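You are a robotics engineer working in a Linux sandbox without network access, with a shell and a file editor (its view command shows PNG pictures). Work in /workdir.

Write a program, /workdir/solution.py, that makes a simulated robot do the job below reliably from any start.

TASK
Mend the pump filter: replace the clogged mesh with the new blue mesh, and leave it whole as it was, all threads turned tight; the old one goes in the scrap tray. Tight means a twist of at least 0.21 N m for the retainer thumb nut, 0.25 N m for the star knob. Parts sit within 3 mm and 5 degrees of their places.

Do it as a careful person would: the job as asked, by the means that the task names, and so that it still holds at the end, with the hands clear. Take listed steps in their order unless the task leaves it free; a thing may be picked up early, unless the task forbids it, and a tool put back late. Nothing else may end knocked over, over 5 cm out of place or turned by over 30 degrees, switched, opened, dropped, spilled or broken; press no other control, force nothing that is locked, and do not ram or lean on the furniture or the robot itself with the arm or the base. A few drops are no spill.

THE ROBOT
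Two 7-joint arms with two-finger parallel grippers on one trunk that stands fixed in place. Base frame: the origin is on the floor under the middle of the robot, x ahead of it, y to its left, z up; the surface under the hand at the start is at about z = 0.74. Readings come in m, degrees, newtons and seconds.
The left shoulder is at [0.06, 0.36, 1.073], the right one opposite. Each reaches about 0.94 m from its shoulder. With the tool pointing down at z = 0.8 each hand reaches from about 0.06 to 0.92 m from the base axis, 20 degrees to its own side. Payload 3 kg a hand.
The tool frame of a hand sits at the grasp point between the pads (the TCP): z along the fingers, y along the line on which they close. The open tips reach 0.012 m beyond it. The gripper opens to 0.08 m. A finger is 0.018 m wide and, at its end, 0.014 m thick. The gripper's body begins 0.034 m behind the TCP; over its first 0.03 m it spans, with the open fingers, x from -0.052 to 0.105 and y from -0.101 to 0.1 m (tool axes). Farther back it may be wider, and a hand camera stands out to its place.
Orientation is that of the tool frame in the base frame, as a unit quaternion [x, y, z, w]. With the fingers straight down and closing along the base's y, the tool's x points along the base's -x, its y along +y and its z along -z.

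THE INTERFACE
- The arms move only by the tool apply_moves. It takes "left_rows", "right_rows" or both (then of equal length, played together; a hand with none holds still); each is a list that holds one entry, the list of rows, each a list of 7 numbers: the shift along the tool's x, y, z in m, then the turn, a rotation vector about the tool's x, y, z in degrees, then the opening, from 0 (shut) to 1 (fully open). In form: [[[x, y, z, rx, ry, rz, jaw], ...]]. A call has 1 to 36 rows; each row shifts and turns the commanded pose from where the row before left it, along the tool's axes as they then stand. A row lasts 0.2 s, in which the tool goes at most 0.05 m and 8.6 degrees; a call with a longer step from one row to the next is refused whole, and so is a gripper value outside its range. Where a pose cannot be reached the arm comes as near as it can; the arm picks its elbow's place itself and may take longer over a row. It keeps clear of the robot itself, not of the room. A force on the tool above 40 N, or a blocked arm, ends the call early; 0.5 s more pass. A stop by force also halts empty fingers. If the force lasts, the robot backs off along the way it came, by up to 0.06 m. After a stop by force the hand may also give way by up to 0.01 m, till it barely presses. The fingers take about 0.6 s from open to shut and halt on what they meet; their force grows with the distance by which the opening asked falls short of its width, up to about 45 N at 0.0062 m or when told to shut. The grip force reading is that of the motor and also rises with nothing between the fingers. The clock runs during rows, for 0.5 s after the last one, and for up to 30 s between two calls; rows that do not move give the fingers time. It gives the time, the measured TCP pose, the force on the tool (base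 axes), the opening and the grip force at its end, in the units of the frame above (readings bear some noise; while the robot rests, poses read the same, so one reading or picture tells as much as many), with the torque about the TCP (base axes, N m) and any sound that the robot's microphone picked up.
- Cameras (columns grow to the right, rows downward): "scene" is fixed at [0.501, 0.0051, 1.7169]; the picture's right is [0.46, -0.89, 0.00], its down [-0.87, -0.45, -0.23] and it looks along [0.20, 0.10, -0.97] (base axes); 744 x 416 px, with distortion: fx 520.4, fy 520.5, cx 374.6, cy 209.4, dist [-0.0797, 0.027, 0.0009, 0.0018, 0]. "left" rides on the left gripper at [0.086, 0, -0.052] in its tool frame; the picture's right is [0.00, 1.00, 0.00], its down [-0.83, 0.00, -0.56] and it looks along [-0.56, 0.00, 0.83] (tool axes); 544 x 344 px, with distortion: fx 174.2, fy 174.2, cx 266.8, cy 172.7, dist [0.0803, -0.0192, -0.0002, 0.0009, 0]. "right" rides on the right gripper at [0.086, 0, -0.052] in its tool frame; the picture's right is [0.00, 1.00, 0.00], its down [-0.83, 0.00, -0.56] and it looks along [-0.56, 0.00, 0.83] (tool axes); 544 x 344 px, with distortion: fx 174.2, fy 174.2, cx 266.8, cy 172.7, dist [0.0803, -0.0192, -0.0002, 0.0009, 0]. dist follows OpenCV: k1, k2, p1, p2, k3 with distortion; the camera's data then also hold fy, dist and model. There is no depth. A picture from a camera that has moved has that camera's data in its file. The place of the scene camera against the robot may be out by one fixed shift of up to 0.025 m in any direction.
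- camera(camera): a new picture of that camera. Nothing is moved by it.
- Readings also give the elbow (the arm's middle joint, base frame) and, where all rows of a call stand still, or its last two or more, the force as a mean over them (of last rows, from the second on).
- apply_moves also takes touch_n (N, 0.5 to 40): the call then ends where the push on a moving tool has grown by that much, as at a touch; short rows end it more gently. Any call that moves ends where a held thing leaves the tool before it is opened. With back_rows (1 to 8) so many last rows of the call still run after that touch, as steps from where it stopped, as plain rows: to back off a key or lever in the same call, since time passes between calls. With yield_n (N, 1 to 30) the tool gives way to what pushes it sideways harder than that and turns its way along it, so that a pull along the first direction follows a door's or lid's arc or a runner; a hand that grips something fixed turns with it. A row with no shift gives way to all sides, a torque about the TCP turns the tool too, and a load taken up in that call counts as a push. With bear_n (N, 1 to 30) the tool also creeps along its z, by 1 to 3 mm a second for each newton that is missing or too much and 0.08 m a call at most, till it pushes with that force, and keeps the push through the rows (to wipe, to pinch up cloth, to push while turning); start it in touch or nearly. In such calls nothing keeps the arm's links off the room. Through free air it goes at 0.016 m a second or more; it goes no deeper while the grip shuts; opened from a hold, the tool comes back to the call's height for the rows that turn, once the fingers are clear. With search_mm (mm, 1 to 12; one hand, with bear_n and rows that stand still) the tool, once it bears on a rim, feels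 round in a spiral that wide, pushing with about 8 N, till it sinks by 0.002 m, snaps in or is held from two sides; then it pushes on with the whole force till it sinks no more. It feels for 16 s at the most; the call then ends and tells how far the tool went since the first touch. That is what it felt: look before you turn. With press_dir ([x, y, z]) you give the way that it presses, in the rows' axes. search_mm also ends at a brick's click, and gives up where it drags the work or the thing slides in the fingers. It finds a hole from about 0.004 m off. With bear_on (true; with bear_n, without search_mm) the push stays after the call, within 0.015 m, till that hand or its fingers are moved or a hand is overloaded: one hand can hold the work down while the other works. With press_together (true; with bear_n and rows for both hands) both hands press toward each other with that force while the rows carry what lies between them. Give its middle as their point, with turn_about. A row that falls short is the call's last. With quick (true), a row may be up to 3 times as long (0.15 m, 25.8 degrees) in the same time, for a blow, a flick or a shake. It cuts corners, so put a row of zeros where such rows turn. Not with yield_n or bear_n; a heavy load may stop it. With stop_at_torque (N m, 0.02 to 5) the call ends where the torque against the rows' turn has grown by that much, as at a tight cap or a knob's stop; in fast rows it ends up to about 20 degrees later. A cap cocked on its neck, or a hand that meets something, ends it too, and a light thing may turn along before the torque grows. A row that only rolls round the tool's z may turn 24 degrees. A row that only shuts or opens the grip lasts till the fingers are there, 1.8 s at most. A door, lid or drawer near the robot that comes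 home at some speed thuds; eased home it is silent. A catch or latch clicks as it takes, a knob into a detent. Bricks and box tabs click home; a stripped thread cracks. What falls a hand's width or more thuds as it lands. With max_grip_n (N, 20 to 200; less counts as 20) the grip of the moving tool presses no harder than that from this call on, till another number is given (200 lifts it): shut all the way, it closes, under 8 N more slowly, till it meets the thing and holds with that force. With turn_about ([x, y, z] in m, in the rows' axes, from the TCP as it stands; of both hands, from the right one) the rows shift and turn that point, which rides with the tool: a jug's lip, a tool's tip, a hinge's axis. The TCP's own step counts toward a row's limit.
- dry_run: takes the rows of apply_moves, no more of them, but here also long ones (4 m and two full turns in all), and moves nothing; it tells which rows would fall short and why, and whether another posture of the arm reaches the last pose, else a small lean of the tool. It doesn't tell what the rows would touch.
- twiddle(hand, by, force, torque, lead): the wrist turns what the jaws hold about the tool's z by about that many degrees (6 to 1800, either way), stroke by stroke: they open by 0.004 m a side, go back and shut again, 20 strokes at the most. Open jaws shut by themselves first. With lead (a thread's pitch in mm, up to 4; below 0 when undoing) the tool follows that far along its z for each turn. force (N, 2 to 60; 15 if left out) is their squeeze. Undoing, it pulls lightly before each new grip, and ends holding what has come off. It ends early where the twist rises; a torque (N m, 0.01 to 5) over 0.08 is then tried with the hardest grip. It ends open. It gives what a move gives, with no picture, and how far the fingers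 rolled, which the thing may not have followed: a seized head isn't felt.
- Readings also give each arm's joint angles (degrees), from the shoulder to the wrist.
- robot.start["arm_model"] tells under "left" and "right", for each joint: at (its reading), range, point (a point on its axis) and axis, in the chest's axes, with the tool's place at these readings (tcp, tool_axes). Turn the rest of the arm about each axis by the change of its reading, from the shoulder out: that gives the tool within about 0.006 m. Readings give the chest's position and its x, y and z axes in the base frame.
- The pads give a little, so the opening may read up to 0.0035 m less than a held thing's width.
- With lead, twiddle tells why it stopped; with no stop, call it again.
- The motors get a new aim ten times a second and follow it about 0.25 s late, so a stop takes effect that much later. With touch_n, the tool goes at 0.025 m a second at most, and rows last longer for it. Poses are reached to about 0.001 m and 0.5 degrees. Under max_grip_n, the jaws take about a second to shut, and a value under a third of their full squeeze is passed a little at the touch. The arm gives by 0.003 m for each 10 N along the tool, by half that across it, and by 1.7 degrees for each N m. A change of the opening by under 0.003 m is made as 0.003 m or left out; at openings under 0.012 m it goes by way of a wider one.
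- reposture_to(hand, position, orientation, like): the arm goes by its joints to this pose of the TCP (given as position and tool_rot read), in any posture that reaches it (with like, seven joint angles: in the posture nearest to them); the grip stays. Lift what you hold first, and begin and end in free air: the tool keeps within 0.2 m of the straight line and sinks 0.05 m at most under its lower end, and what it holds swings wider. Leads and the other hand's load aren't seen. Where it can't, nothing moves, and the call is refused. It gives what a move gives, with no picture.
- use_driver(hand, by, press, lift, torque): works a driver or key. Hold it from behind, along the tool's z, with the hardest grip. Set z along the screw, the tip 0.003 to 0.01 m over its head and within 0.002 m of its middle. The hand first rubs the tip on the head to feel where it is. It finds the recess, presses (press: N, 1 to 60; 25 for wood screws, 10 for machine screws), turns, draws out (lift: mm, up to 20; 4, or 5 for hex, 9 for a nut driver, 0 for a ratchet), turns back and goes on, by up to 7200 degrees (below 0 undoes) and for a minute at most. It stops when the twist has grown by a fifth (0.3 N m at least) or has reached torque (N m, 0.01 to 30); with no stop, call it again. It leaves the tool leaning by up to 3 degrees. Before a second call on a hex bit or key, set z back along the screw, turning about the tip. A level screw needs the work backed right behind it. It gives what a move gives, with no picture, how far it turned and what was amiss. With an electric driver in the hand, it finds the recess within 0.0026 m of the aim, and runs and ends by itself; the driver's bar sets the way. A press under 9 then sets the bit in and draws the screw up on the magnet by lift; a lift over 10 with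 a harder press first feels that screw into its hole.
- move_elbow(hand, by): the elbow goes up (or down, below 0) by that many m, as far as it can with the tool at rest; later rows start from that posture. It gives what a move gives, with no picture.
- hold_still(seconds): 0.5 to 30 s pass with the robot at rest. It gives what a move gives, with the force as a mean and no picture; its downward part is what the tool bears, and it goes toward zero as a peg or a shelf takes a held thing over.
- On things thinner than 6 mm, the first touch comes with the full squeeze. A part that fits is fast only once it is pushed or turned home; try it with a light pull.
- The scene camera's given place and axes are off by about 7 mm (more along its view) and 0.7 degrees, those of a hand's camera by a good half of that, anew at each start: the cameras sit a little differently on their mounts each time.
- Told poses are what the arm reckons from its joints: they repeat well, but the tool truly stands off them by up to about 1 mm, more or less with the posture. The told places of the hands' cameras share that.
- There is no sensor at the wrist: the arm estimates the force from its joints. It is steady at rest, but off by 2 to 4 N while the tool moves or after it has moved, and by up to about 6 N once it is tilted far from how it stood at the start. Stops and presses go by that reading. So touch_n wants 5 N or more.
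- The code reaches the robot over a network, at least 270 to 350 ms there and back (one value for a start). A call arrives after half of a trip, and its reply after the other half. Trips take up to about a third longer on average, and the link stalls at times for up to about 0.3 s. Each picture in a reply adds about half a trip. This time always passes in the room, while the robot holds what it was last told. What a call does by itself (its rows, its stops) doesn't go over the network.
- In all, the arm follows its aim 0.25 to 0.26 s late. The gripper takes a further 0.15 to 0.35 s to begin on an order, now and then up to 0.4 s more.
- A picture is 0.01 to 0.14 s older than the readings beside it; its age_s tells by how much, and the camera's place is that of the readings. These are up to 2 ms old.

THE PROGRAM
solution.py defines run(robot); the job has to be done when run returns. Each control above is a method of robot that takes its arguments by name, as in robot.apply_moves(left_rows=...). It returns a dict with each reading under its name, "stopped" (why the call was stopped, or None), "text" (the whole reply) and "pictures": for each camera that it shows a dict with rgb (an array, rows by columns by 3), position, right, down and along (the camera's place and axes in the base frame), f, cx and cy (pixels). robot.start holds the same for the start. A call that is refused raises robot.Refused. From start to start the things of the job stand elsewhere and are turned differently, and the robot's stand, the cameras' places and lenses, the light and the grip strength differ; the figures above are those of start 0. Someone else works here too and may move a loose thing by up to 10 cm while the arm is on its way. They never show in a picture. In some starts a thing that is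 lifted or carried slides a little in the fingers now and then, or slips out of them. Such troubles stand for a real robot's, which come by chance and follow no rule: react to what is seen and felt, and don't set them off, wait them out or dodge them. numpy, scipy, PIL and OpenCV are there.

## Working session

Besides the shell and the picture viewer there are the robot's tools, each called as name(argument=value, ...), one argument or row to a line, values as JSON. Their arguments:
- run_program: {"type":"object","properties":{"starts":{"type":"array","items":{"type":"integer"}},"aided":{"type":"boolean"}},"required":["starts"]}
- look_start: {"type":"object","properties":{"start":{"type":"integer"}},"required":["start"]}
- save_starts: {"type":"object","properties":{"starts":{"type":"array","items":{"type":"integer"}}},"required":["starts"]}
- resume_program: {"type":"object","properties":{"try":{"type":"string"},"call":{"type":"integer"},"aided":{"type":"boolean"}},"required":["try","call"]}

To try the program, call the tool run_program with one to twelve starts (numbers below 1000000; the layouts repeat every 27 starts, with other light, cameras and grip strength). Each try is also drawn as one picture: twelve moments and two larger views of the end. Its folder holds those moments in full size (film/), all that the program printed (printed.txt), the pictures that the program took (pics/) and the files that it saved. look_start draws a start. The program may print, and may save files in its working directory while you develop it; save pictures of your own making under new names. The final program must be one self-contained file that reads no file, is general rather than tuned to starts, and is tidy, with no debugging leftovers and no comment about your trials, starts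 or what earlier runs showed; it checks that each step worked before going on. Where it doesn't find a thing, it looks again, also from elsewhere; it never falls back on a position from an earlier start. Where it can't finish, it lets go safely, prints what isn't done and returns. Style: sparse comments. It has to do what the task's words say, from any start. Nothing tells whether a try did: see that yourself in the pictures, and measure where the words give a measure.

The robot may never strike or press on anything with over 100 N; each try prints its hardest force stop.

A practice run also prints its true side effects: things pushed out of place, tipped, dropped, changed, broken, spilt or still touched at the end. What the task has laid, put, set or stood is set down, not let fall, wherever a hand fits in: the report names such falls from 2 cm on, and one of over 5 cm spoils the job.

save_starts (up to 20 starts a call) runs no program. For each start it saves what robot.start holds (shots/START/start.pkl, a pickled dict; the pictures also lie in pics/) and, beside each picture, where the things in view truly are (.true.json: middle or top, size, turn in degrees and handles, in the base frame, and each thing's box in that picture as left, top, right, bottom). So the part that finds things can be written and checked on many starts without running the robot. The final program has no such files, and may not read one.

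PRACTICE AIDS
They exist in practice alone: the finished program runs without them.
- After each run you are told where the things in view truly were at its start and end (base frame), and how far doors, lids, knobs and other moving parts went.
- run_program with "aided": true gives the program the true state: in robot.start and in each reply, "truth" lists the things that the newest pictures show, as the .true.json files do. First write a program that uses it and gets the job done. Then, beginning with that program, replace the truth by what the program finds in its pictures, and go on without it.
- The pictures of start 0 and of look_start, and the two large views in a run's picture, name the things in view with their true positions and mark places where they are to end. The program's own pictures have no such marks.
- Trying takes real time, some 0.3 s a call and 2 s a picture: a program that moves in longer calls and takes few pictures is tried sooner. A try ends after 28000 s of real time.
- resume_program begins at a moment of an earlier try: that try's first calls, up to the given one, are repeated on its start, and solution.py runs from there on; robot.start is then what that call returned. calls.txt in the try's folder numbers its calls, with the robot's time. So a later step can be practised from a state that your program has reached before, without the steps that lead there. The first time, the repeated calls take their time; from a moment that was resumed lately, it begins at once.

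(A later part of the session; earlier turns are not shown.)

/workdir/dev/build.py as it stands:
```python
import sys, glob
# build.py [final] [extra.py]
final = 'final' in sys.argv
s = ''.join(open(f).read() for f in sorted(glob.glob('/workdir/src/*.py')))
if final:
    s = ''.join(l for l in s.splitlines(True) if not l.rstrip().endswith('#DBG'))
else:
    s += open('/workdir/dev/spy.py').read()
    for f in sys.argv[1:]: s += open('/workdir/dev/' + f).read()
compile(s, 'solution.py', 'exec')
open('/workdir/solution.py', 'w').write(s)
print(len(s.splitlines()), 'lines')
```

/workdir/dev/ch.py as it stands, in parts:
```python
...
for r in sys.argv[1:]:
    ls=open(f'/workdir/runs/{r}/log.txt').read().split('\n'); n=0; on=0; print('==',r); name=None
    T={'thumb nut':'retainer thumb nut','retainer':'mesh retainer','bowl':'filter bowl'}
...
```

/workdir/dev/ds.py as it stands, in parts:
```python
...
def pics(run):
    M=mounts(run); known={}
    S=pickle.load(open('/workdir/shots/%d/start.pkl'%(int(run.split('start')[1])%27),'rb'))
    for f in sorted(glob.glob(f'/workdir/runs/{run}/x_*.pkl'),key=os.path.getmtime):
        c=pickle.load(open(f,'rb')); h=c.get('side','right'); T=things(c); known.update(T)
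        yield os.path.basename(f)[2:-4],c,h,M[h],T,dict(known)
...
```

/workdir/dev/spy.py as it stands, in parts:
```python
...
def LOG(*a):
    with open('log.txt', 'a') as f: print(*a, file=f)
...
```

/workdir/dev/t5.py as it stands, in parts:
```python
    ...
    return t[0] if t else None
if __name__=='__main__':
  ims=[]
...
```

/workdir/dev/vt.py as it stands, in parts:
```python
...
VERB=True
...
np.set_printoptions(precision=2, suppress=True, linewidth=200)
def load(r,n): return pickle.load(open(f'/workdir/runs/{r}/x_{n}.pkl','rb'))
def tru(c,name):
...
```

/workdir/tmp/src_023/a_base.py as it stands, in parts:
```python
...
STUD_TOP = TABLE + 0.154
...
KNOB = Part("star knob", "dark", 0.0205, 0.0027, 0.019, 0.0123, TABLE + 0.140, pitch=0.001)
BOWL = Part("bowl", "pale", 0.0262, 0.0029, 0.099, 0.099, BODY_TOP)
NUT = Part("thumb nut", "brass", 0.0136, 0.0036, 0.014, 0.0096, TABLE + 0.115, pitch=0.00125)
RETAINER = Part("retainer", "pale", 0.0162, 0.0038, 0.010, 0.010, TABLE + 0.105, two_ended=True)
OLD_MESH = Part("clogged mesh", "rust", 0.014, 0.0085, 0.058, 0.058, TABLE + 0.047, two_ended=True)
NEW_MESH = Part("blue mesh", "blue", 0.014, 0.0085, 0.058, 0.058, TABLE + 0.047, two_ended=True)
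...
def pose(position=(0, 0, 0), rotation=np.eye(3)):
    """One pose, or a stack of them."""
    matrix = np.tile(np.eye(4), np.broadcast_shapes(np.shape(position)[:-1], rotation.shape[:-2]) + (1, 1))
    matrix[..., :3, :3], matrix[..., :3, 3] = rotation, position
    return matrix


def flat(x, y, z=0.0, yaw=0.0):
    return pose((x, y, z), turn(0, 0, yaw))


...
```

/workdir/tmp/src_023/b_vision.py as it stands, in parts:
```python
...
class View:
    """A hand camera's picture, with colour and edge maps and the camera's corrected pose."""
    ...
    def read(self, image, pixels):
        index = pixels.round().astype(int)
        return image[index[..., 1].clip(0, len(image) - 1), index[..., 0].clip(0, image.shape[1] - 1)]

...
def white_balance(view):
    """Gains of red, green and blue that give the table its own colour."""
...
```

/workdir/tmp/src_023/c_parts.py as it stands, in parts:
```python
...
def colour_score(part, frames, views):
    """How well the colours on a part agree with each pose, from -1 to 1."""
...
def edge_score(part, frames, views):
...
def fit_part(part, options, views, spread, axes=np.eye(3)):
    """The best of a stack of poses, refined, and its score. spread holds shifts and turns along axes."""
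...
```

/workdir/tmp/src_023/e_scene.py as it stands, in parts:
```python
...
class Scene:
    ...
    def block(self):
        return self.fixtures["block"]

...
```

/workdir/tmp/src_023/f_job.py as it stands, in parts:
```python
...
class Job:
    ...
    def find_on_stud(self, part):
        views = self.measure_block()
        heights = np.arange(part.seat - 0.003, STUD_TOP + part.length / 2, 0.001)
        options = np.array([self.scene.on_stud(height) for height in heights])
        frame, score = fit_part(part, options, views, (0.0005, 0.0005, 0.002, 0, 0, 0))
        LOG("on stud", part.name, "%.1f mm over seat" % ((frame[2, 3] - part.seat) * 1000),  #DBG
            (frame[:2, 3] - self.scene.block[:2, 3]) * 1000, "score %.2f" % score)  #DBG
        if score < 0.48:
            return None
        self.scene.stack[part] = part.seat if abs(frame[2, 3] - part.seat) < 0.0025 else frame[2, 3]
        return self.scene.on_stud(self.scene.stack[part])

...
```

```bash
cd /workdir; python3 dev/build.py; md5sum solution.py; grep -n "DBG" src/*.py | cut -c1-220; cat dev/v.py | head -30
```

```text
1473 lines
5d78af8a254b6b5b051c683dff570fa2  solution.py
src/b_vision.py:184:    LOG("fixture", name, place[:2, 3], round(bearing(place[:3, 0])), "%.2f" % score)  #DBG
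src/f_job.py:152:            LOG("block", block[:2, 3], "%.1f score %.2f moved %.1f" % (  #DBG
src/f_job.py:153:                bearing(block[:3, 0]), score, distance(block, scene.block) * 1000))  #DBG
src/f_job.py:158:                    LOG("mount", arm.side, mount[:3] * 1000, mount[3:])  #DBG
src/f_job.py:195:            LOG("examine", part.name, frame[:3, 3], frame[:3, 2], "scores", np.array([f[1] for f in found[:4]]).round(2))  #DBG
src/f_job.py:210:            LOG("search", part.name, [(f[:3, 3].round(3).tolist(), round(f[2, 2]), round(s, 2)) for f, s in found[:4]])  #DBG
src/f_job.py:226:        LOG("on stud", part.name, "%.1f mm over seat" % ((frame[2, 3] - part.seat) * 1000),  #DBG
src/f_job.py:227:            (frame[:2, 3] - self.scene.block[:2, 3]) * 1000, "score %.2f" % score)  #DBG
src/f_job.py:284:        LOG("draw up", rise, resists, "rose %.1f" % ((arm.pose[2, 3] - start[2, 3]) * 1000), arm.read("wrist_force"))  #DBG
src/f_job.py:317:            LOG("stroke", "%.1f left, height over seat %.1f" % (left, (arm.pose[2, 3] - seat) * 1000), stopped)  #DBG
src/f_job.py:358:        arm.view(); LOG("in hand", part.name, (arm.pose @ arm.load_pose)[:3, 3])  #DBG
src/f_job.py:360:        LOG("put down", part.name, "height %.1f" % ((arm.pose[2, 3] - hand[2, 3]) * 1000))  #DBG
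src/f_job.py:371:        LOG("in hand", part.name, (arm.pose @ arm.load_pose)[:3, 3])  #DBG
src/f_job.py:374:        LOG("hover block", (block[:2, 3] - scene.block[:2, 3]) * 1000, "score %.2f" % score)  #DBG
src/f_job.py:382:        LOG("put on stud", part.name, "height %.1f" % (height * 1000))  #DBG
src/f_job.py:387:                LOG("after search", part.name, "height %.1f" % (height * 1000))  #DBG
src/f_job.py:423:        LOG("@ bring", part.name, goal, frame[:3, 3], frame[:3, 2])  #DBG
src/f_job.py:440:        LOG("@ plan", arm.side, grasp, start[:3, 3], end[:3, 3], place)  #DBG
src/f_job.py:465:                LOG("@ MISHAP", part.name, mishap)  #DBG
src/f_job.py:482:    robot = Spy(robot)  #DBG
import sys,re
# v.py RUN from to [all] : log lines between call numbers;  v.py RUN find WORD
ls=open(f'/workdir/runs/{sys.argv[1]}/log.txt').read().split('\n')
KEEP=('filter block','mesh','filter bowl','star knob','retainer')
n=0
for l in ls:
    m=re.match(r'#(\d+)',l)
    if m: n=int(m.group(1))
    if l.startswith('   truth') and not any(k in l for k in KEEP): continue
    l=l.replace('np.float64','').replace('Grasp(lean=','G(').replace('height=','').replace('inset=','').replace('fits_stud=','')
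    if sys.argv[2]=='find':
        if re.search(sys.argv[3],l): print(n,l[:170])
    elif int(sys.argv[2])<=n<=int(sys.argv[3]):
        if len(sys.argv)>4:
            l=re.sub(r' \[\d+\] t',' t',l); l=re.sub(r' STOP .*',' STOP',l); print(l[:185].replace(', ',' '))
        elif not m and not l.startswith('   >>'): print(n,l[:150])
```

run_program(
  starts=[1001,1004,1008],
  aided=true,
)

```text
start 1001: the program ran to its end; ended at 863 s after 316 calls; force stops 0; side effects: none; picture: runs/024_start1001/film.png
truly, at the start (base frame, m): pump filter block middle [0.816, -0.168, 0.817], turned -110.0 degrees; blue mesh middle [0.841, -0.331, 0.777], turned 70.0 degrees; filter bowl middle [0.816, -0.168, 0.83], turned -110.0 degrees; star knob middle [0.816, -0.168, 0.889], turned -110.0 degrees; scrap top [0.831, 0.159, 0.744], turned -109.0 degrees; scrap tray middle [0.831, 0.159, 0.752], turned -109.0 degrees; white work shorts middle [0.744, 0.421, 0.773], its own corners (two of the hem, then the upper outer ends) [[0.698, 0.431, 0.741], [0.707, 0.302, 0.741], [0.811, 0.303, 0.746], [0.837, 0.451, 0.742]], the middle of its top edge [0.764, 0.345, 0.741], 18% lying open
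truly, at the end (base frame, m): pump filter block middle [0.816, -0.163, 0.817], turned -110.0 degrees; blue mesh middle [0.817, -0.163, 0.816], turned 82.0 degrees; filter bowl middle [0.817, -0.163, 0.83], turned -107.0 degrees; star knob middle [0.816, -0.163, 0.889], turned 177.0 degrees; clogged mesh middle [0.812, 0.133, 0.773], turned -90.0 degrees; scrap top [0.831, 0.159, 0.744], turned -109.0 degrees; white work shorts middle [0.744, 0.421, 0.773], its own corners (two of the hem, then the upper outer ends) [[0.698, 0.431, 0.741], [0.707, 0.302, 0.741], [0.811, 0.303, 0.746], [0.837, 0.451, 0.742]], the middle of its top edge [0.764, 0.345, 0.741], 18% lying open
truly, parts that move: battery pack A latch turns from 0 (shut) to 60 (open) degrees: 0 at the start, 0 to 0 on the way, 0 at the end
The filter is mended.

start 1004: the program ran to its end; ended at 818 s after 302 calls; force stops 0; side effects: none; picture: runs/024_start1004/film.png
truly, at the start (base frame, m): pump filter block middle [0.72, -0.191, 0.817], turned -45.0 degrees; blue mesh middle [0.588, -0.48, 0.777], turned 82.0 degrees; filter bowl middle [0.72, -0.191, 0.83], turned -45.0 degrees; star knob middle [0.72, -0.191, 0.889], turned -45.0 degrees; scrap top [0.776, 0.089, 0.744], turned -127.0 degrees; scrap tray middle [0.776, 0.089, 0.752], turned -127.0 degrees; white work shorts middle [0.694, 0.371, 0.773], its own corners (two of the hem, then the upper outer ends) [[0.648, 0.381, 0.741], [0.657, 0.252, 0.741], [0.762, 0.252, 0.746], [0.787, 0.401, 0.742]], the middle of its top edge [0.714, 0.295, 0.741], 18% lying open
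truly, at the end (base frame, m): pump filter block middle [0.719, -0.191, 0.817], turned -45.0 degrees; filter bowl middle [0.719, -0.192, 0.83], turned -45.0 degrees; star knob middle [0.719, -0.191, 0.889], turned -114.0 degrees; clogged mesh middle [0.779, 0.093, 0.773], turned -27.0 degrees; scrap top [0.776, 0.089, 0.744], turned -127.0 degrees; white work shorts middle [0.694, 0.371, 0.773], its own corners (two of the hem, then the upper outer ends) [[0.648, 0.381, 0.741], [0.657, 0.252, 0.741], [0.762, 0.252, 0.746], [0.787, 0.401, 0.742]], the middle of its top edge [0.714, 0.295, 0.741], 18% lying open; parts board middle [0.712, -0.509, 0.75], turned -100.0 degrees
truly, parts that move: battery pack A latch turns from 0 (shut) to 60 (open) degrees: 0 at the start, 0 to 0 on the way, 0 at the end
The filter is mended.

start 1008: the program ran to its end; ended at 853 s after 311 calls; force stops 0; side effects: none; picture: runs/024_start1008/film.png
truly, at the start (base frame, m): pump filter block middle [0.768, -0.093, 0.817], turned -109.0 degrees; blue mesh middle [0.69, -0.299, 0.777], turned -179.0 degrees; filter bowl middle [0.768, -0.093, 0.83], turned -109.0 degrees; star knob middle [0.768, -0.093, 0.889], turned -109.0 degrees; scrap top [0.775, 0.147, 0.744], turned -127.0 degrees; parts board middle [0.69, -0.413, 0.75], turned -89.0 degrees; scrap tray middle [0.775, 0.147, 0.752], turned -127.0 degrees
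truly, at the end (base frame, m): pump filter block middle [0.767, -0.093, 0.817], turned -109.0 degrees; blue mesh middle [0.767, -0.092, 0.816], turned -45.0 degrees; filter bowl middle [0.766, -0.093, 0.83], turned -114.0 degrees; star knob middle [0.767, -0.093, 0.889], turned 79.0 degrees; clogged mesh middle [0.777, 0.152, 0.773], turned -95.0 degrees; scrap top [0.775, 0.147, 0.744], turned -127.0 degrees; white work shorts middle [0.694, 0.471, 0.773], its own corners (two of the hem, then the upper outer ends) [[0.648, 0.481, 0.741], [0.657, 0.352, 0.741], [0.761, 0.353, 0.746], [0.787, 0.501, 0.742]], the middle of its top edge [0.714, 0.395, 0.741], 18% lying open; parts board middle [0.69, -0.413, 0.75], turned -89.0 degrees
truly, parts that move: battery pack A latch turns from 0 (shut) to 60 (open) degrees: 0 at the start, 0 to 0 on the way, 0 at the end
The filter is mended.
```

```bash
cd /workdir; for s in 1001 1004 1008; do echo == $s; python3 dev/v.py 024_start$s find 'on stud|after search|MISHAP|hover'; done
```

```text
== 1001
23 on stud star knob -0.6 mm over seat [-0.4772  0.2734] score 0.80
69 on stud bowl 0.1 mm over seat [ 0.6207 -0.3881] score 0.55
83 on stud thumb nut 1.1 mm over seat [-0.5234 -0.1104] score 0.71
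130 on stud retainer 0.5 mm over seat [ 0.2807 -0.0818] score 0.77
146 on stud clogged mesh 0.2 mm over seat [ 0.4347 -0.5137] score 0.62
169 hover block [ 0.3872 -0.6793] score 0.92
171 put on stud blue mesh height -0.4
176 on stud blue mesh 0.2 mm over seat [-0.6541  0.3629] score 0.66
185 hover block [ 0.0442 -0.4474] score 0.89
188 put on stud retainer height 48.6
191 after search retainer height 24.3
193 after search retainer height -0.6
198 on stud retainer 0.7 mm over seat [-0.0545  0.5723] score 0.64
207 hover block [-0.2743 -0.1965] score 0.92
210 put on stud thumb nut height 35.0
213 after search thumb nut height 6.8
216 after search thumb nut height 6.7
247 on stud thumb nut 0.1 mm over seat [-0.4116  0.0819] score 0.64
256 hover block [ 0.5713 -0.6045] score 0.94
258 put on stud bowl height 0.3
263 on stud bowl 0.4 mm over seat [0.2628 0.6796] score 0.64
272 hover block [-0.6306 -0.0849] score 0.89
275 put on stud star knob height 8.3
277 after search star knob height 0.3
308 on stud star knob -0.5 mm over seat [-0.1312 -0.1308] score 0.82
== 1004
19 on stud star knob -0.3 mm over seat [-0.0389 -0.0238] score 0.92
65 on stud bowl 0.1 mm over seat [0.4718 0.1411] score 0.72
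79 on stud thumb nut -0.2 mm over seat [ 0.0616 -0.18  ] score 0.71
127 on stud retainer 0.6 mm over seat [-0.2794 -0.0853] score 0.79
143 on stud clogged mesh 0.3 mm over seat [0.2212 0.0869] score 0.74
166 hover block [-0.4911  0.5804] score 1.00
168 put on stud blue mesh height -0.9
173 on stud blue mesh -0.3 mm over seat [ 0.3206 -0.4704] score 0.78
182 hover block [-0.1509  0.0734] score 0.93
184 put on stud retainer height -0.8
189 on stud retainer -0.5 mm over seat [ 0.2966 -0.5547] score 0.74
199 hover block [ 0.0588 -0.3506] score 0.94
202 put on stud thumb nut height 8.7
204 after search thumb nut height 1.7
236 on stud thumb nut -1.1 mm over seat [0.0729 0.1277] score 0.72
245 hover block [ 0.1482 -0.51  ] score 1.00
247 put on stud bowl height -0.5
252 on stud bowl -0.3 mm over seat [-0.3456 -0.6758] score 0.65
261 hover block [-0.3224 -0.3176] score 0.90
263 put on stud star knob height -0.8
294 on stud star knob 0.1 mm over seat [-0.13    0.0429] score 0.89
== 1008
19 on stud star knob 0.3 mm over seat [0.3955 0.6285] score 0.87
66 on stud bowl -0.1 mm over seat [0.9837 0.055 ] score 0.50
80 on stud thumb nut -0.3 mm over seat [ 0.1939 -0.2171] score 0.63
133 on stud retainer 0.6 mm over seat [-0.0479  0.2992] score 0.78
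149 on stud clogged mesh 0.7 mm over seat [-0.0726  0.0334] score 0.69
172 hover block [1.6678 1.0432] score 0.96
175 put on stud blue mesh height 8.3
177 after search blue mesh height -0.9
182 on stud blue mesh 0.2 mm over seat [-0.385   0.7525] score 0.70
191 hover block [-0.1101 -0.3971] score 0.91
193 put on stud retainer height 1.0
198 on stud retainer 0.7 mm over seat [-0.3041  0.3836] score 0.72
207 hover block [-0.2443 -0.5293] score 0.87
210 put on stud thumb nut height 2.3
242 on stud thumb nut -0.3 mm over seat [-0.1172  0.6469] score 0.61
251 hover block [-0.342  -0.8193] score 0.97
253 put on stud bowl height 0.0
258 on stud bowl -1.0 mm over seat [ 0.1262 -0.3135] score 0.60
267 hover block [-0.2871 -0.5644] score 0.89
270 put on stud star knob height 7.3
272 after search star knob height -0.8
303 on stud star knob -0.3 mm over seat [0.3247 0.2433] score 0.81
```

```bash
cd /workdir; python3 dev/v.py 024_start1001 199 247 a | cut -c1-200
```

```text
#199 t 493.8 10 rows r  p [0.6814 -0.4189 0.8216] tilt 0.3 F [-0.7 -0.2 1.2] Tz -0.04 w 0.0429 g 0.1 q [-16 37 -85] 
#200 picture right
examine thumb nut [ 0.6805 -0.4183  0.755 ] [0. 0. 1.] scores [0.84 0.84 0.7  0.57]
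#201 t 497.3 8 rows r  p [0.6808 -0.4186 0.8221] tilt 0.3 F [-0.5 -0.1 0.3] Tz -0.08 w 0.0429 g 0.1 q [-32 42 -164] 
#202 picture right
examine thumb nut [ 0.6806 -0.4192  0.7551] [0. 0. 1.] scores [0.84 0.84 0.67 0.53]
@ bring thumb nut stud [ 0.6806 -0.4192  0.7551] [0. 0. 1.]
@ plan right G(0 0.008 0 True endwise=False tips_to=None) [ 0.6806 -0.4192  0.7631] [ 0.818  -0.1662  0.87  ] stud
#203 t 502.5 10 rows r  p [0.6802 -0.4196 0.7862] tilt 0.2 F [0.0 0.3 0.4] Tz -0.02 w 0.0401 g 0.0 q [-8 33 -40] 
#204 t 504.4 5 rows r touch_n=8 p [0.6807 -0.419 0.7633] tilt 0.2 F [-0.9 -0.2 1.4] Tz -0.01 w 0.0401 g 0.1 q [-8 31 -40] 
#205 t 505.8 1 rows r max_grip_n=200 p [0.6805 -0.4191 0.7633] tilt 0.2 F [-1.0 -0.1 1.2] Tz -0.02 w 0.0264 g 37.4 q [-8 31 -40] 
#206 t 512.8 27 rows r  p [0.8179 -0.1673 0.9229] tilt 0.2 F [-0.5 0.6 0.9] Tz -0.07 w 0.0264 g 38.4 q [-35 74 -188] 
#207 picture right
   truth retainer thumb nut [0.819 -0.166 0.911] yaw -101.0 tilt 0
in hand thumb nut [ 0.8179 -0.1673  0.9149]
hover block [-0.2743 -0.1965] score 0.92
#208 t 515.0 3 rows r touch_n=7 p [0.8182 -0.167 0.9125] tilt 0.1 F [0.0 -0.2 3.4] Tz 0.04 w 0.0264 g 38.4 q [-36 73 -187] 
#209 t 516.6 18 rows r touch_n=6.5 p [0.818 -0.1668 0.9125] tilt 0.2 F [-0.2 0.3 2.1] Tz 0.07 w 0.0264 g 37.5 q [-36 73 -187] STOP
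#210 t 518.4 19 rows r touch_n=6.5 p [0.8181 -0.1669 0.9125] tilt 0.2 F [-0.4 0.1 1.9] Tz 0.05 w 0.0264 g 38.3 q [-35 73 -187] STOP
put on stud thumb nut height 35.0
#211 t 523.5 3 rows r bear_n=8 search_mm=4 p [0.8156 -0.1685 0.8843] tilt 0.1 F [-0.6 0.3 2.0] Tz 0.03 w 0.026 g 37.9 q [-36 70 -187] STOP
   >> the right tool went since the first touch: [-0.0026 -0.0014 -0.0284]
   >> stopped in row 3 (right hand): it sank and bears again or is held from two sides; the commanded pose is now the measured one
#212 t 525.2 6 rows r touch_n=6.5 p [0.8156 -0.1685 0.8843] tilt 0.1 F [-0.5 0.2 1.7] Tz 0.04 w 0.026 g 38.0 q [-36 70 -187] STOP
#213 t 526.9 6 rows r touch_n=6.5 p [0.8156 -0.1685 0.8843] tilt 0.1 F [-0.3 0.2 1.4] Tz 0.04 w 0.026 g 38.4 q [-36 70 -187] STOP
after search thumb nut height 6.8
#214 t 531.5 3 rows r bear_n=12 search_mm=4 p [0.8155 -0.1685 0.8842] tilt 0.5 F [0.4 -0.4 1.6] Tz -0.02 w 0.026 g 38.1 q [-36 69 -187] STOP
   >> the right tool went since the first touch: [-0.0001 0.0 0.0]
   >> stopped in row 3 (right hand): it sank and bears again or is held from two sides; the commanded pose is now the measured one
#215 t 533.3 6 rows r touch_n=6.5 p [0.8155 -0.1685 0.8842] tilt 0.7 F [0.2 -0.4 1.2] Tz -0.01 w 0.026 g 38.2 q [-36 69 -187] STOP
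#216 t 534.9 6 rows r touch_n=6.5 p [0.8155 -0.1685 0.8842] tilt 0.7 F [0.1 -0.5 1.3] Tz -0.02 w 0.026 g 37.9 q [-36 69 -187] STOP
after search thumb nut height 6.7
#217 t 538.5 13 rows r stop_at_torque=0.45 p [0.816 -0.1683 0.8834] tilt 0.8 F [2.9 2.8 0.2] Tz 0.05 w 0.0262 g 37.9 q [8 64 96] 
stroke 5.2 left height over seat 13.4 False
#218 t 543.7 14 rows r  p [0.8145 -0.1673 0.8819] tilt 0.6 F [-0.7 -0.3 0.3] Tz 0.0 w 0.041 g 0.1 q [-33 68 -187] 
#219 t 544.8 1 rows r  p [0.818 -0.1661 0.8765] tilt 0.1 F [-0.1 0.1 0.1] Tz -0.11 w 0.041 g 0.0 q [-33 69 -188] 
#220 t 546.2 1 rows r max_grip_n=200 p [0.8181 -0.1661 0.8763] tilt 0.1 F [0.1 -0.7 0.0] Tz -0.07 w 0.0264 g 37.8 q [-33 69 -188] 
#221 t 549.7 13 rows r stop_at_torque=0.45 p [0.8175 -0.1616 0.8755] tilt 0.3 F [-1.7 5.0 0.9] Tz -0.12 w 0.0264 g 37.9 q [8 65 97] 
stroke 4.3 left height over seat 5.5 False
#222 t 554.1 14 rows r  p [0.8182 -0.1665 0.8752] tilt 0.1 F [0.5 -0.7 1.2] Tz -0.23 w 0.0414 g 0.0 q [-33 69 -188] 
#223 t 555.2 1 rows r  p [0.8181 -0.1658 0.8754] tilt 0.1 F [0.4 -0.8 1.2] Tz -0.13 w 0.0414 g 0.0 q [-33 69 -188] 
#224 t 556.4 1 rows r max_grip_n=200 p [0.8172 -0.1643 0.8753] tilt 0.0 F [-2.8 1.4 0.9] Tz -0.11 w 0.0264 g 37.9 q [-33 69 -188] 
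#225 t 560.4 13 rows r stop_at_torque=0.45 p [0.8176 -0.1642 0.8745] tilt 0.1 F [-2.6 2.6 0.6] Tz 0.01 w 0.0264 g 38.0 q [9 65 97] 
stroke 3.5 left height over seat 4.5 False
#226 t 564.7 14 rows r  p [0.818 -0.166 0.8747] tilt 0.1 F [-0.4 -0.6 0.2] Tz -0.09 w 0.0414 g 0.2 q [-32 69 -188] 
#227 t 565.7 1 rows r  p [0.8181 -0.1654 0.8737] tilt 0.1 F [0.1 0.1 0.1] Tz -0.09 w 0.0414 g 0.0 q [-32 69 -188] 
#228 t 567.3 1 rows r max_grip_n=200 p [0.8172 -0.1642 0.8738] tilt 0.1 F [-2.5 1.5 0.5] Tz -0.09 w 0.0264 g 37.7 q [-32 69 -188] 
#229 t 570.9 13 rows r stop_at_torque=0.45 p [0.8175 -0.1638 0.8732] tilt 0.1 F [-4.0 2.3 2.8] Tz -0.03 w 0.0264 g 38.0 q [9 65 97] 
stroke 2.7 left height over seat 3.2 False
#230 t 575.4 14 rows r  p [0.8184 -0.1655 0.8724] tilt 0.3 F [-0.7 -0.4 -0.6] Tz -0.08 w 0.0414 g 0.0 q [-32 68 -188] 
#231 t 576.4 1 rows r  p [0.8182 -0.1655 0.8734] tilt 0.2 F [-1.3 -0.2 -0.7] Tz -0.07 w 0.0414 g 0.1 q [-32 68 -188] 
#232 t 577.9 1 rows r max_grip_n=200 p [0.8172 -0.1641 0.8734] tilt 0.5 F [-1.9 3.0 0.3] Tz -0.1 w 0.0264 g 37.9 q [-32 69 -188] 
#233 t 581.7 13 rows r stop_at_torque=0.45 p [0.8175 -0.1641 0.8726] tilt 0.1 F [-4.3 3.2 2.1] Tz 0.01 w 0.0264 g 38.1 q [9 65 97] 
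stroke 1.8 left height over seat 2.6 False
#234 t 586.0 14 rows r  p [0.8179 -0.1663 0.8717] tilt 0.2 F [0.6 0.0 1.3] Tz -0.04 w 0.0414 g 0.1 q [-32 69 -188] 
#235 t 587.0 1 rows r  p [0.8179 -0.1663 0.8718] tilt 0.1 F [0.4 0.1 1.0] Tz -0.05 w 0.0414 g 0.1 q [-32 69 -188] 
#236 t 588.5 1 rows r max_grip_n=200 p [0.8166 -0.1645 0.8731] tilt 0.2 F [-3.6 2.5 1.4] Tz 0.02 w 0.0264 g 38.2 q [-32 69 -188] 
#237 t 592.0 13 rows r stop_at_torque=0.45 p [0.8176 -0.1648 0.8721] tilt 0.3 F [-5.6 0.6 3.3] Tz 0.01 w 0.0264 g 37.7 q [10 65 97] 
stroke 1.0 left height over seat 2.1 False
#238 t 596.4 14 rows r  p [0.8182 -0.1654 0.871] tilt 0.1 F [-0.4 0.8 0.7] Tz -0.02 w 0.0414 g 0.1 q [-32 68 -188] 
#239 t 597.5 1 rows r  p [0.8178 -0.1659 0.8714] tilt 0.2 F [-0.1 0.3 0.6] Tz -0.1 w 0.0414 g 0.1 q [-32 68 -188] 
#240 t 598.9 1 rows r max_grip_n=200 p [0.8168 -0.1646 0.8713] tilt 0.0 F [-3.0 1.4 1.7] Tz -0.1 w 0.0264 g 38.0 q [-32 68 -188] 
#241 t 626.8 twiddle r by=720 force=40 torque=0.3 lead=1.25 p [0.8176 -0.1636 0.87] tilt 0.4 F [0.4 0.1 0.1] Tz -0.08 w 0.0414 g 0.1 q [-13 64 -61] STOP
   >> fingers rolled: 364.0
   >> strokes: 4
   >> stopped: the twist at the wrist rose to the torque asked for
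#242 t 639.4 twiddle r by=25 force=40 torque=0.45 lead=1.25 p [0.8177 -0.1632 0.8701] tilt 0.5 F [-0.8 -0.4 1.3] Tz -0.08 w 0.0416 g 0.0 q [-12 64 -56] STOP
   >> fingers rolled: 1.0
   >> strokes: 2
   >> stopped: the twist at the wrist rose to the torque asked for
#243 t 640.8 1 rows r  p [0.8177 -0.1633 0.8701] tilt 0.5 F [-0.7 -0.4 1.3] Tz -0.09 w 0.0557 g 0.0 q [-12 64 -56] 
#244 t 642.5 4 rows r  p [0.8175 -0.1658 0.9432] tilt 0.1 F [0.2 -0.2 1.4] Tz -0.09 w 0.0557 g 0.1 q [-12 72 -60] 
#245 picture right
   truth pump filter block [0.818 -0.164 0.817] yaw -111.0 tilt 0
   truth blue mesh [0.818 -0.164 0.816] yaw 81.0 tilt 0
   truth mesh retainer [0.818 -0.164 0.85] yaw -56.0 tilt 0
   truth retainer thumb nut [0.818 -0.164 0.862] yaw -115.0 tilt 0
#246 t 645.6 8 rows r  p [0.818 -0.1665 0.9446] tilt 0.3 F [0.3 0.2 -0.7] Tz 0.15 w 0.0557 g 0.0 q [-23 73 -147] 
#247 picture right
block [ 0.8188 -0.1624] 69.1 score 0.89 moved 3.9
on stud thumb nut 0.1 mm over seat [-0.4116  0.0819] score 0.64
@ bring thumb nut stud [ 0.8188 -0.1624  0.862 ] [0. 0. 1.]
```

```bash
cd /workdir; for p in 'bowl' 'thumb nut' 'star knob' 'retainer' 'clogged mesh' 'blue mesh'; do echo "$p: $(cat runs/0{19,22,24}_*/log.txt | grep "^on stud $p" | sed 's/.*score //' | sort -n | tr '\n' ' ')"; done; cat runs/0{19,22,24}_*/log.txt | grep -E "^(put on stud|after search) star" | sed 's/star knob height//' | tr '\n' ';' | sed 's/put on stud/\n/g; s/after search//g' | tr '\n' '|'
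```

```text
bowl: 0.50 0.51 0.54 0.55 0.57 0.57 0.57 0.60 0.60 0.60 0.60 0.60 0.62 0.62 0.62 0.62 0.62 0.63 0.64 0.64 0.64 0.65 0.66 0.66 0.66 0.67 0.68 0.68 0.68 0.68 0.68 0.68 0.68 0.69 0.69 0.69 0.70 0.71 0.71 0.71 0.71 0.72 0.72 0.73 0.74 0.74 0.74 0.75 0.75 0.75 0.75 0.76 0.77 0.80 
thumb nut: 0.03 0.05 0.06 0.60 0.60 0.61 0.63 0.63 0.63 0.64 0.64 0.65 0.65 0.65 0.66 0.66 0.67 0.68 0.68 0.69 0.69 0.69 0.70 0.71 0.71 0.71 0.71 0.71 0.71 0.71 0.72 0.72 0.72 0.72 0.73 0.73 0.73 0.73 0.74 0.75 0.75 0.77 0.77 0.77 0.77 0.77 0.78 0.78 0.79 0.79 0.80 0.82 0.83 0.83 0.84 0.86 
star knob: 0.73 0.74 0.78 0.78 0.80 0.80 0.81 0.81 0.82 0.82 0.82 0.84 0.84 0.84 0.84 0.84 0.84 0.85 0.85 0.85 0.85 0.85 0.85 0.85 0.86 0.86 0.86 0.86 0.86 0.86 0.86 0.86 0.86 0.87 0.87 0.87 0.88 0.88 0.88 0.88 0.88 0.88 0.89 0.89 0.89 0.89 0.89 0.90 0.90 0.90 0.92 0.92 0.92 
retainer: 0.60 0.64 0.64 0.65 0.67 0.67 0.67 0.67 0.68 0.68 0.69 0.69 0.69 0.69 0.70 0.70 0.71 0.71 0.71 0.71 0.72 0.72 0.72 0.73 0.73 0.74 0.74 0.74 0.75 0.76 0.76 0.77 0.77 0.77 0.77 0.78 0.78 0.78 0.78 0.78 0.79 0.79 0.79 0.79 0.80 0.80 0.80 0.80 0.81 0.81 0.81 0.83 
clogged mesh: 0.59 0.61 0.62 0.63 0.67 0.67 0.68 0.69 0.69 0.69 0.70 0.71 0.71 0.71 0.71 0.71 0.72 0.74 0.74 0.74 0.74 0.74 0.74 0.75 0.77 0.81 
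blue mesh: 0.66 0.66 0.68 0.69 0.69 0.70 0.70 0.71 0.71 0.72 0.72 0.72 0.73 0.73 0.74 0.74 0.74 0.74 0.75 0.75 0.76 0.78 0.78 0.78 0.78 0.79 
|  13.7;  5.7;|  5.9;|  13.7;  5.8;|  6.1;|  7.3;|  6.1;|  14.3;  6.2;|  14.1;  6.2;|  14.1;  6.0;|  6.0;|  14.6;  6.4;|  13.7;  5.7;|  12.3;  4.7;|  5.4;|  13.5;  5.3;|  13.8;  6.0;|  13.9;  5.9;|  13.7;  5.6;|  5.5;|  6.9;|  13.7;  5.7;|  15.7;  7.6;|  4.7;|  8.3;  0.3;|  -0.8;|  7.3;  -0.8;
```

```bash
cd /workdir; for s in 1001 1004; do echo == $s; cat runs/023_start$s/printed.txt; tail -n 85 runs/023_start$s/calls.txt | awk '{printf "%s:%s:%s ", $1,$2,substr($4,1,3)}'; echo; ls runs/023_start$s/pics | grep png | tail -n 22 | tr '\n' ' '; ls runs/023_start$s runs/023_start$s/film; done; diff tmp/src_019/f_job.py src/f_job.py
```

```text
== 1001
clogged mesh: the clogged mesh slipped out of the fingers
star knob: the star knob does not go onto the stud
The filter is mended.
262:696.3:app 263:696.7:cam 264:699.0:app 265:699.3:cam 266:702.4:app 267:702.7:cam 268:707.1:app 269:707.4:cam 270:714.5:app 271:716.5:app 272:718.5:app 273:726.3:app 274:726.6:cam 275:728.6:app 276:730.3:app 277:732.1:app 278:736.4:app 279:738.0:app 280:739.7:app 281:745.0:app 282:746.7:app 283:748.4:app 284:751.0:app 285:757.8:app 286:760.2:app 287:761.8:app 288:763.2:app 289:766.4:app 290:766.7:cam 291:769.4:app 292:769.7:cam 293:772.8:app 294:773.1:cam 295:777.2:app 296:777.5:cam 297:785.3:app 298:787.3:app 299:789.3:app 300:797.0:app 301:797.3:cam 302:799.7:app 303:800.7:app 304:802.9:app 305:804.6:app 306:808.4:app 307:810.6:app 308:814.0:app 309:817.9:app 310:818.9:app 311:820.4:app 312:823.8:app 313:828.7:app 314:829.7:app 315:831.8:app 316:835.3:app 317:839.7:app 318:840.8:app 319:842.8:app 320:846.2:app 321:850.8:app 322:851.8:app 323:853.8:app 324:857.2:app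 325:861.7:app 326:862.8:app 327:864.7:app 328:869.4:app 329:873.7:app 330:874.7:app 331:876.7:app 332:905.9:twi 333:919.0:twi 334:920.4:app 335:921.9:app 336:922.3:cam 337:924.9:app 338:925.2:cam 339:930.1:app 340:930.4:cam 341:933.4:app 342:933.8:cam 343:937.0:app 344:937.4:cam 345:945.6:app 346:946.6:app 
245_right.png 251_right.png 292_right.png 294_right.png 296_right.png 298_right.png 304_right.png 309_right.png 311_right.png 313_right.png 315_right.png 321_right.png 338_right.png 340_right.png 342_right.png 344_right.png 349_right.png 387_right.png 389_right.png 391_right.png 393_right.png 395_right.png runs/023_start1001:
calls.txt
film
film.png
pics
printed.txt
solution.py

runs/023_start1001/film:
00_0s.png
01_45s.png
02_74s.png
03_116s.png
04_147s.png
05_212s.png
06_266s.png
07_375s.png
08_463s.png
09_675s.png
10_800s.png
11_947s.png
== 1004
star knob: the star knob does not go onto the stud
The filter is mended.
237:614.2:app 238:615.2:app 239:621.8:app 240:623.2:app 241:624.8:app 242:625.1:cam 243:627.8:app 244:628.0:cam 245:631.0:app 246:631.3:cam 247:635.5:app 248:635.8:cam 249:643.4:app 250:645.3:app 251:647.2:app 252:653.4:app 253:653.7:cam 254:655.6:app 255:657.3:app 256:658.9:app 257:662.9:app 258:664.4:app 259:666.0:app 260:671.5:app 261:673.1:app 262:674.7:app 263:676.5:app 264:682.5:app 265:684.9:app 266:686.4:app 267:687.8:app 268:690.4:app 269:690.7:cam 270:692.9:app 271:693.1:cam 272:695.9:app 273:696.1:cam 274:700.7:app 275:701.0:cam 276:707.6:app 277:709.6:app 278:711.5:app 279:717.7:app 280:718.0:cam 281:719.7:app 282:722.0:app 283:725.5:app 284:729.5:app 285:730.5:app 286:732.3:app 287:735.7:app 288:741.3:app 289:742.3:app 290:744.2:app 291:747.7:app 292:752.1:app 293:753.1:app 294:755.0:app 295:758.4:app 296:762.8:app 297:763.8:app 298:765.7:app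 299:769.1:app 300:774.3:app 301:775.3:app 302:777.4:app 303:780.7:app 304:784.7:app 305:785.7:app 306:787.6:app 307:816.5:twi 308:829.5:twi 309:831.3:app 310:832.9:app 311:833.2:cam 312:835.7:app 313:836.0:cam 314:839.0:app 315:839.3:cam 316:842.1:app 317:842.4:cam 318:845.3:app 319:845.6:cam 320:852.0:app 321:853.0:app 
228_right.png 234_right.png 268_right.png 270_right.png 272_right.png 274_right.png 280_right.png 286_right.png 288_right.png 290_right.png 293_right.png 298_right.png 315_right.png 317_right.png 319_right.png 321_right.png 327_right.png 361_right.png 363_right.png 365_right.png 367_right.png 369_right.png runs/023_start1004:
calls.txt
film
film.png
pics
printed.txt
solution.py

runs/023_start1004/film:
00_0s.png
01_31s.png
02_75s.png
03_103s.png
04_153s.png
05_191s.png
06_269s.png
07_339s.png
08_467s.png
09_603s.png
10_788s.png
11_853s.png
66c66
<     def lower(self, arm, target):
---
>     def lower(self, arm, target, step=0.005):
71c71
<             arm.play(arm.rows(way, 0.005), touch_n=6.5)
---
>             arm.play(arm.rows(way, step), touch_n=6.5)
145,146c145,146
<         scene, arm = self.scene, self.arms[0]
<         for wanted in (0.75, 0.7, 0.6):
---
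>         scene, arm, tour = self.scene, self.arms[0], self.overviews()
>         for attempt, wanted in enumerate((0.75, 0.7, 0.6, 0.6)):
150c150
<                 self.find("block", views)
---
>                 self.find("block", next(tour) if attempt else views)
272,276d271
<     def stroke(self, arm, part, angle, **options):
<         """Turn a threaded part by an angle, following its thread. Returns whether the torque stopped it."""
<         rows = arm.turn_rows(angle, 0, part.pitch * angle / 360)
<         return arm.play(rows, **options)
< 
294a290,297
>     def loosen(self, arm, angle):
>         """Break a thread loose. Pressed straight down, with no push aside, the block does not turn along."""
>         still = [[0] * 7] * 4
>         arm.play(still, bear_n=15)
>         aside = np.multiply(arm.read("wrist_force"), (1, 1, 0)) @ arm.aim[:3, :3]
>         arm.play([[*GIVE_ACROSS * aside, 0, 0, 0, 0], *still, *arm.turn_rows(-angle, 0, step=10)], bear_n=15)
>         arm.move(arm.pose)
> 
298c301
<         arm.play([[0] * 7] * 4 + arm.turn_rows(-70, 0, step=10), bear_n=15)  # pressed, or the block may turn along
---
>         self.loosen(arm, 70)
302c305
<             self.stroke(arm, part, -STROKE)
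---
>             arm.play([[0] * 7] + arm.turn_rows(-STROKE, 0), yield_n=3)  # a stiff hand would walk the block round
313c316
<             stopped = self.stroke(arm, part, STROKE, stop_at_torque=0.45)
---
>             stopped = arm.play(arm.turn_rows(STROKE, 0, part.pitch * STROKE / 360), stop_at_torque=TIGHT)
320c323
<             if arm.twist(720, SEATED, part.pitch) and (arm.twist(25, TIGHT, part.pitch) or arm.twist(25, SEATED, part.pitch)):
---
>             if arm.twist(720, SEATED, part) and (arm.twist(25, TIGHT, part) or arm.twist(25, SEATED, part)):
356,357c359,360
<         height = self.lower(arm, hand)
<         LOG("put down", part.name, "height %.1f" % (height * 1000))  #DBG
---
>         self.lower(arm, hand)
>         LOG("put down", part.name, "height %.1f" % ((arm.pose[2, 3] - hand[2, 3]) * 1000))  #DBG
374c377,378
<         tip = STUD_TOP - part.foot
---
>         hand = shifted(hand, z=THREAD_TURNS * part.pitch)  # it lands where its thread begins
>         tip = STUD_TOP - part.foot - THREAD_TURNS * part.pitch
377c381
<         height = self.lower(arm, hand)
---
>         height = self.lower(arm, hand, 0.0025 if part.pitch else 0.005)
380c384
<             if height > THREAD_TURNS * part.pitch + 0.003:
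---
>             if height > 0.003:
```

```bash
cd /workdir; python3 - <<'E'
import cv2, numpy as np
ims=[]
for r,ns in (('023_start1004',(298,327)),('023_start1001',(321,349))):
    row=[]
    for n in ns:
        im=cv2.imread(f'runs/{r}/pics/{n:03d}_right.png')[90:300,160:380]
        im=cv2.resize(im,None,fx=3,fy=3,interpolation=cv2.INTER_CUBIC); cv2.putText(im,f'{r} {n}',(5,20),0,0.7,(0,0,255),2); row.append(im)
    ims.append(np.hstack(row))
cv2.imwrite('tmp/m1.png',np.vstack(ims))
E
```

```text
(no output)
```

View /workdir/tmp/m1.png

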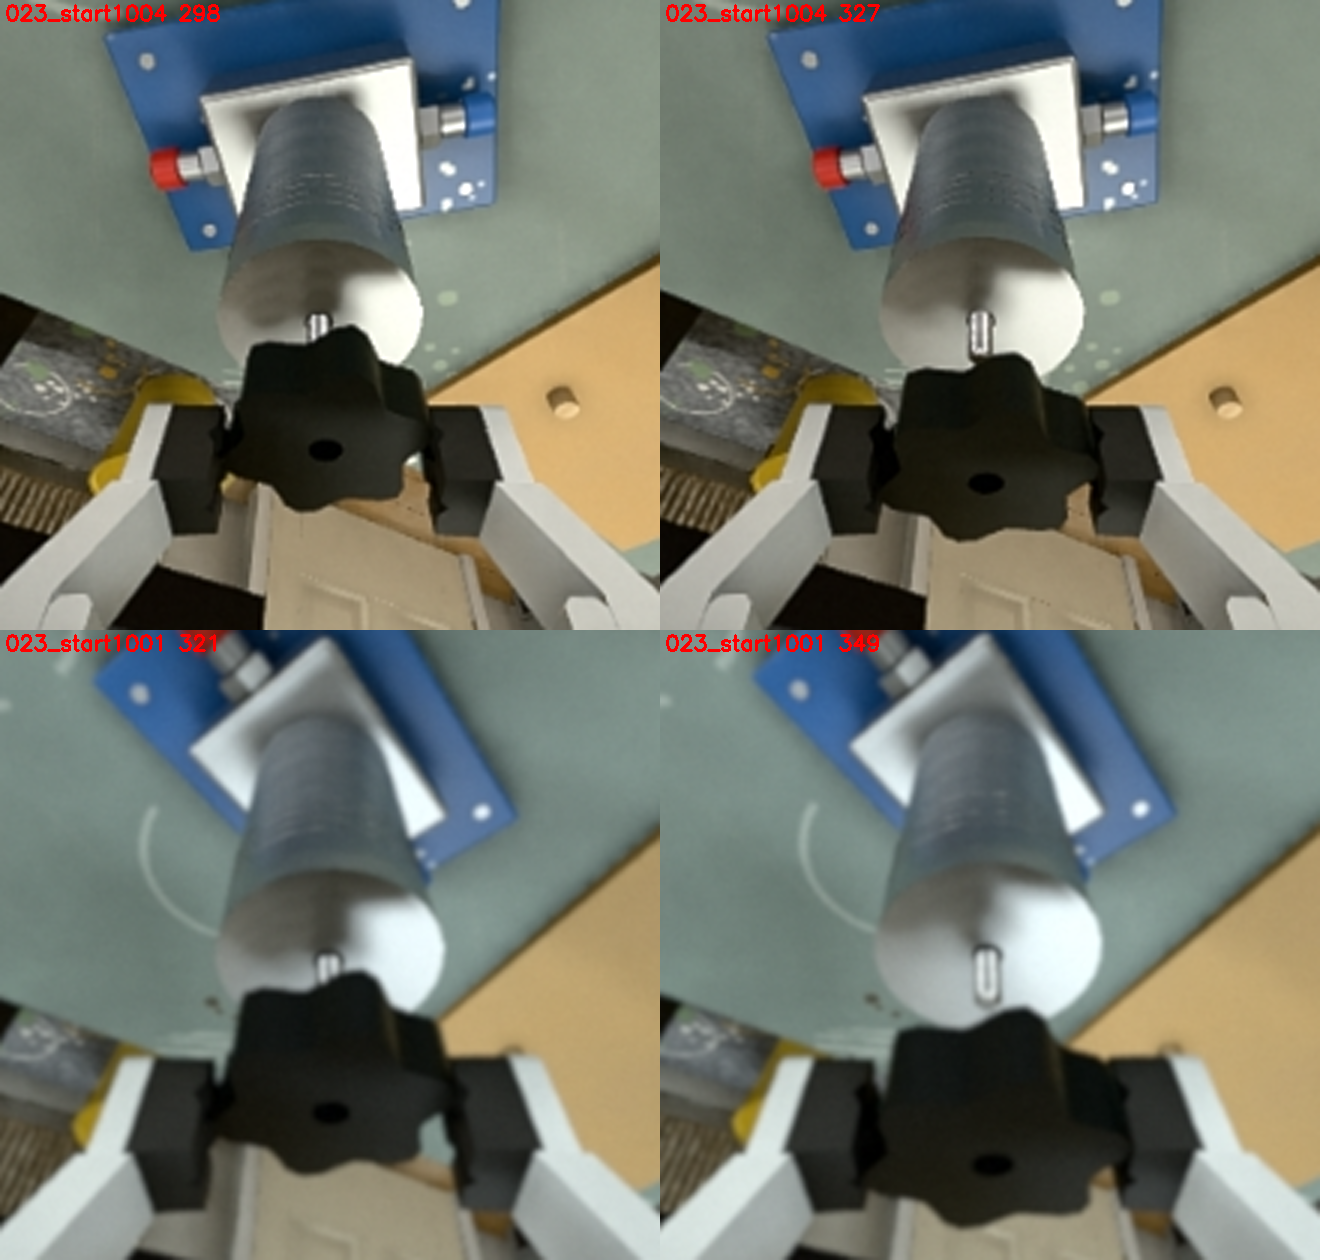

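```bash
cd /workdir; cat > dev/t31.py <<'E'
import sys,re,glob,os
exec(open('/workdir/dev/vt.py').read()); VERB=False
from multiprocessing import Pool
P={p.name:p for p in (KNOB,BOWL,NUT,RETAINER,OLD_MESH,NEW_MESH)}
ABOVE={'bowl':[KNOB],'thumb nut':[BOWL],'retainer':[NUT],'clogged mesh':[RETAINER],'blue mesh':[RETAINER],'star knob':[]}
def num(s): return np.array([float(x) for x in s.split()])
def job(r):
    out=[]; pics=[]; mount=np.zeros(6); bal=None
    for l in open(f'/workdir/runs/{r}/log.txt'):
        m=re.match(r'#(\d+) picture right',l)
        if m: pics.append(int(m.group(1)))
        m=re.match(r'mount right \[(.*)\] \[(.*)\]',l)
        if m: mount=np.r_[num(m.group(1))/1000,num(m.group(2))]
        m=re.match(r'block \[(.*)\] (\S+) score',l)
        if m: block=flat(*num(m.group(1)),0,float(m.group(2)))
        m=re.match(r'on stud (.*?) (\S+) mm.*score (\S+)',l)
        if m and float(m.group(3))>0.3:
            name=m.group(1)
            if name=='star knob' : continue
            if bal is None:
                c=load(r,pics[0]); bal=white_balance(View(c,pose(c['right_p'],c['right_R']),c['right_w'],np.zeros(6),np.ones(3)))
            views=[]
            for n in pics[-2:]:
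                c=load(r,n); views.append(View(c,pose(c['right_p'],c['right_R']),c['right_w'],mount,bal))
            for part in [P[name]]+ABOVE[name]:
                heights=np.arange(part.seat-0.003,STUD_TOP+part.length/2,0.001)
                options=np.array([flat(*block[:2,3],h) for h in heights])
                f,s=fit_part(part,options,views,(0.0005,0.0005,0.002,0,0,0))
                f2,s2=fit_part(part,options,views,(0.0015,0.0015,0.002,0,0,0))
                out.append((r,pics[-1],part.name,part.name==name,s,s2,(f[2,3]-part.seat)*1000,(f2[2,3]-part.seat)*1000,edge_score(part,f[None],views)[0],colour_score(part,f[None],views)[0]))
    return out
if __name__=='__main__':
    rs=[os.path.basename(d) for n in ('019','022','024') for d in sorted(glob.glob(f'/workdir/runs/{n}_*'))]
    res=sum(Pool(4).map(job,rs),[])
    pickle.dump(res,open('/workdir/tmp/t31.pkl','wb'))
    for name in P:
        for pres in (True,False):
            a=np.array([x[4:] for x in res if x[2]==name and x[3]==pres])
            if len(a): print(name,'present' if pres else 'absent',len(a),'score',np.percentile(a[:,0],[0,10,50,90,100]),'wider',np.percentile(a[:,1],[0,10,50,90,100]),'dz',a[:,2].min().round(1),a[:,2].max().round(1),a[:,3].min().round(1),a[:,3].max().round(1))
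    for x in sorted([x for x in res if x[2]=='bowl' and x[3]],key=lambda x:x[4])[:8]: print(x[:2],np.array(x[4:]))
E
nproc; time python3 dev/t31.py
```

```text
2multiprocessing.pool.RemoteTraceback: 
"""
Traceback (most recent call last):
  File "/workdir/dev/t31.py", line 21, in job
    c=load(r,pics[0]); bal=white_balance(View(c,pose(c['right_p'],c['right_R']),c['right_w'],np.zeros(6),np.ones(3)))
  File "<string>", line 9, in load
FileNotFoundError: [Errno 2] No such file or directory: '/workdir/runs/019_start54/x_3.pkl'
"""

The above exception was the direct cause of the following exception:

Traceback (most recent call last):
  File "/workdir/dev/t31.py", line 34, in <module>
    res=sum(Pool(4).map(job,rs),[])
            ~~~~~~~~~~~^^^^^^^^
FileNotFoundError: [Errno 2] No such file or directory: '/workdir/runs/019_start54/x_3.pkl'

real	0m0.908s
user	0m0.639s
sys	0m0.181s
```

```bash
cd /workdir; ls runs/019_start54 | head -5; sed -i "s|def load(r,n): return pickle.load(open(f'/workdir/runs/{r}/x_{n}.pkl','rb'))|def load(r,n): return pickle.load(open(f'/workdir/runs/{r}/x_{int(n):03d}.pkl','rb'))|" dev/vt.py; time python3 dev/t31.py
```

```text
calls.txt
film
film.png
log.txt
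pics
star knob absent 54 score [-0.03 -0.01  0.03  0.12  0.22] wider [-0.03 -0.01  0.04  0.12  0.18] dz -5.1 14.2 -3.9 14.1
bowl present 54 score [0.49 0.57 0.68 0.75 0.79] wider [0.49 0.57 0.67 0.75 0.8 ] dz -2.4 6.9 -2.4 6.8
bowl absent 53 score [0.18 0.21 0.26 0.31 0.35] wider [0.18 0.22 0.27 0.31 0.35] dz 10.9 110.8 10.4 110.7
thumb nut present 53 score [0.59 0.63 0.71 0.8  0.86] wider [0.6  0.63 0.71 0.8  0.86] dz -2.0 1.6 -2.1 1.6
thumb nut absent 52 score [0.05 0.07 0.11 0.15 0.17] wider [0.05 0.07 0.11 0.15 0.18] dz -3.6 1.1 -3.5 1.0
retainer present 52 score [0.6  0.67 0.74 0.8  0.83] wider [0.59 0.67 0.75 0.8  0.82] dz -1.1 1.0 -1.0 0.9
retainer absent 52 score [0.1  0.17 0.26 0.29 0.36] wider [0.1  0.18 0.26 0.29 0.35] dz -2.8 17.4 -2.8 17.4
clogged mesh present 26 score [0.6  0.63 0.71 0.75 0.8 ] wider [0.6  0.64 0.71 0.75 0.8 ] dz -0.8 0.8 -0.9 0.5
blue mesh present 26 score [0.66 0.68 0.73 0.78 0.78] wider [0.67 0.68 0.73 0.78 0.79] dz -1.9 0.9 -2.4 0.5
('024_start1008', 66) [ 0.49  0.49 -0.11 -0.22  0.54  0.44]
('022_start90', 65) [ 0.51  0.51 -0.32 -0.35  0.55  0.43]
('019_start54', 252) [0.54 0.54 1.06 1.07 0.61 0.35]
('024_start1001', 69) [0.55 0.56 0.15 0.05 0.65 0.36]
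('022_start92', 251) [ 0.56  0.57 -0.05 -0.1   0.61  0.42]
('022_start92', 65) [ 0.57  0.57 -0.19 -0.27  0.62  0.42]
('022_start107', 75) [0.57 0.58 6.91 6.76 0.62 0.5 ]
('019_start75', 264) [0.6  0.61 0.05 0.05 0.66 0.54]
real	0m47.586s
user	1m19.784s
sys	0m4.400s
```

```bash
cd /workdir; grep -n "0.48" src/*.py; sed -i 's/if score < 0.48:/if score < 0.42:/' src/f_job.py; python3 dev/build.py final; md5sum solution.py; python3 -c "import ast;ast.parse(open('solution.py').read())"; grep -c "LOG\|DBG\|Spy" solution.py; rm -rf tmp/src_025; cp -r src tmp/src_025
```

```text
src/f_job.py:228:        if score < 0.48:
1408 lines
03cc7e382e532961c7f33bca2ac5f8d5  solution.py
0
```

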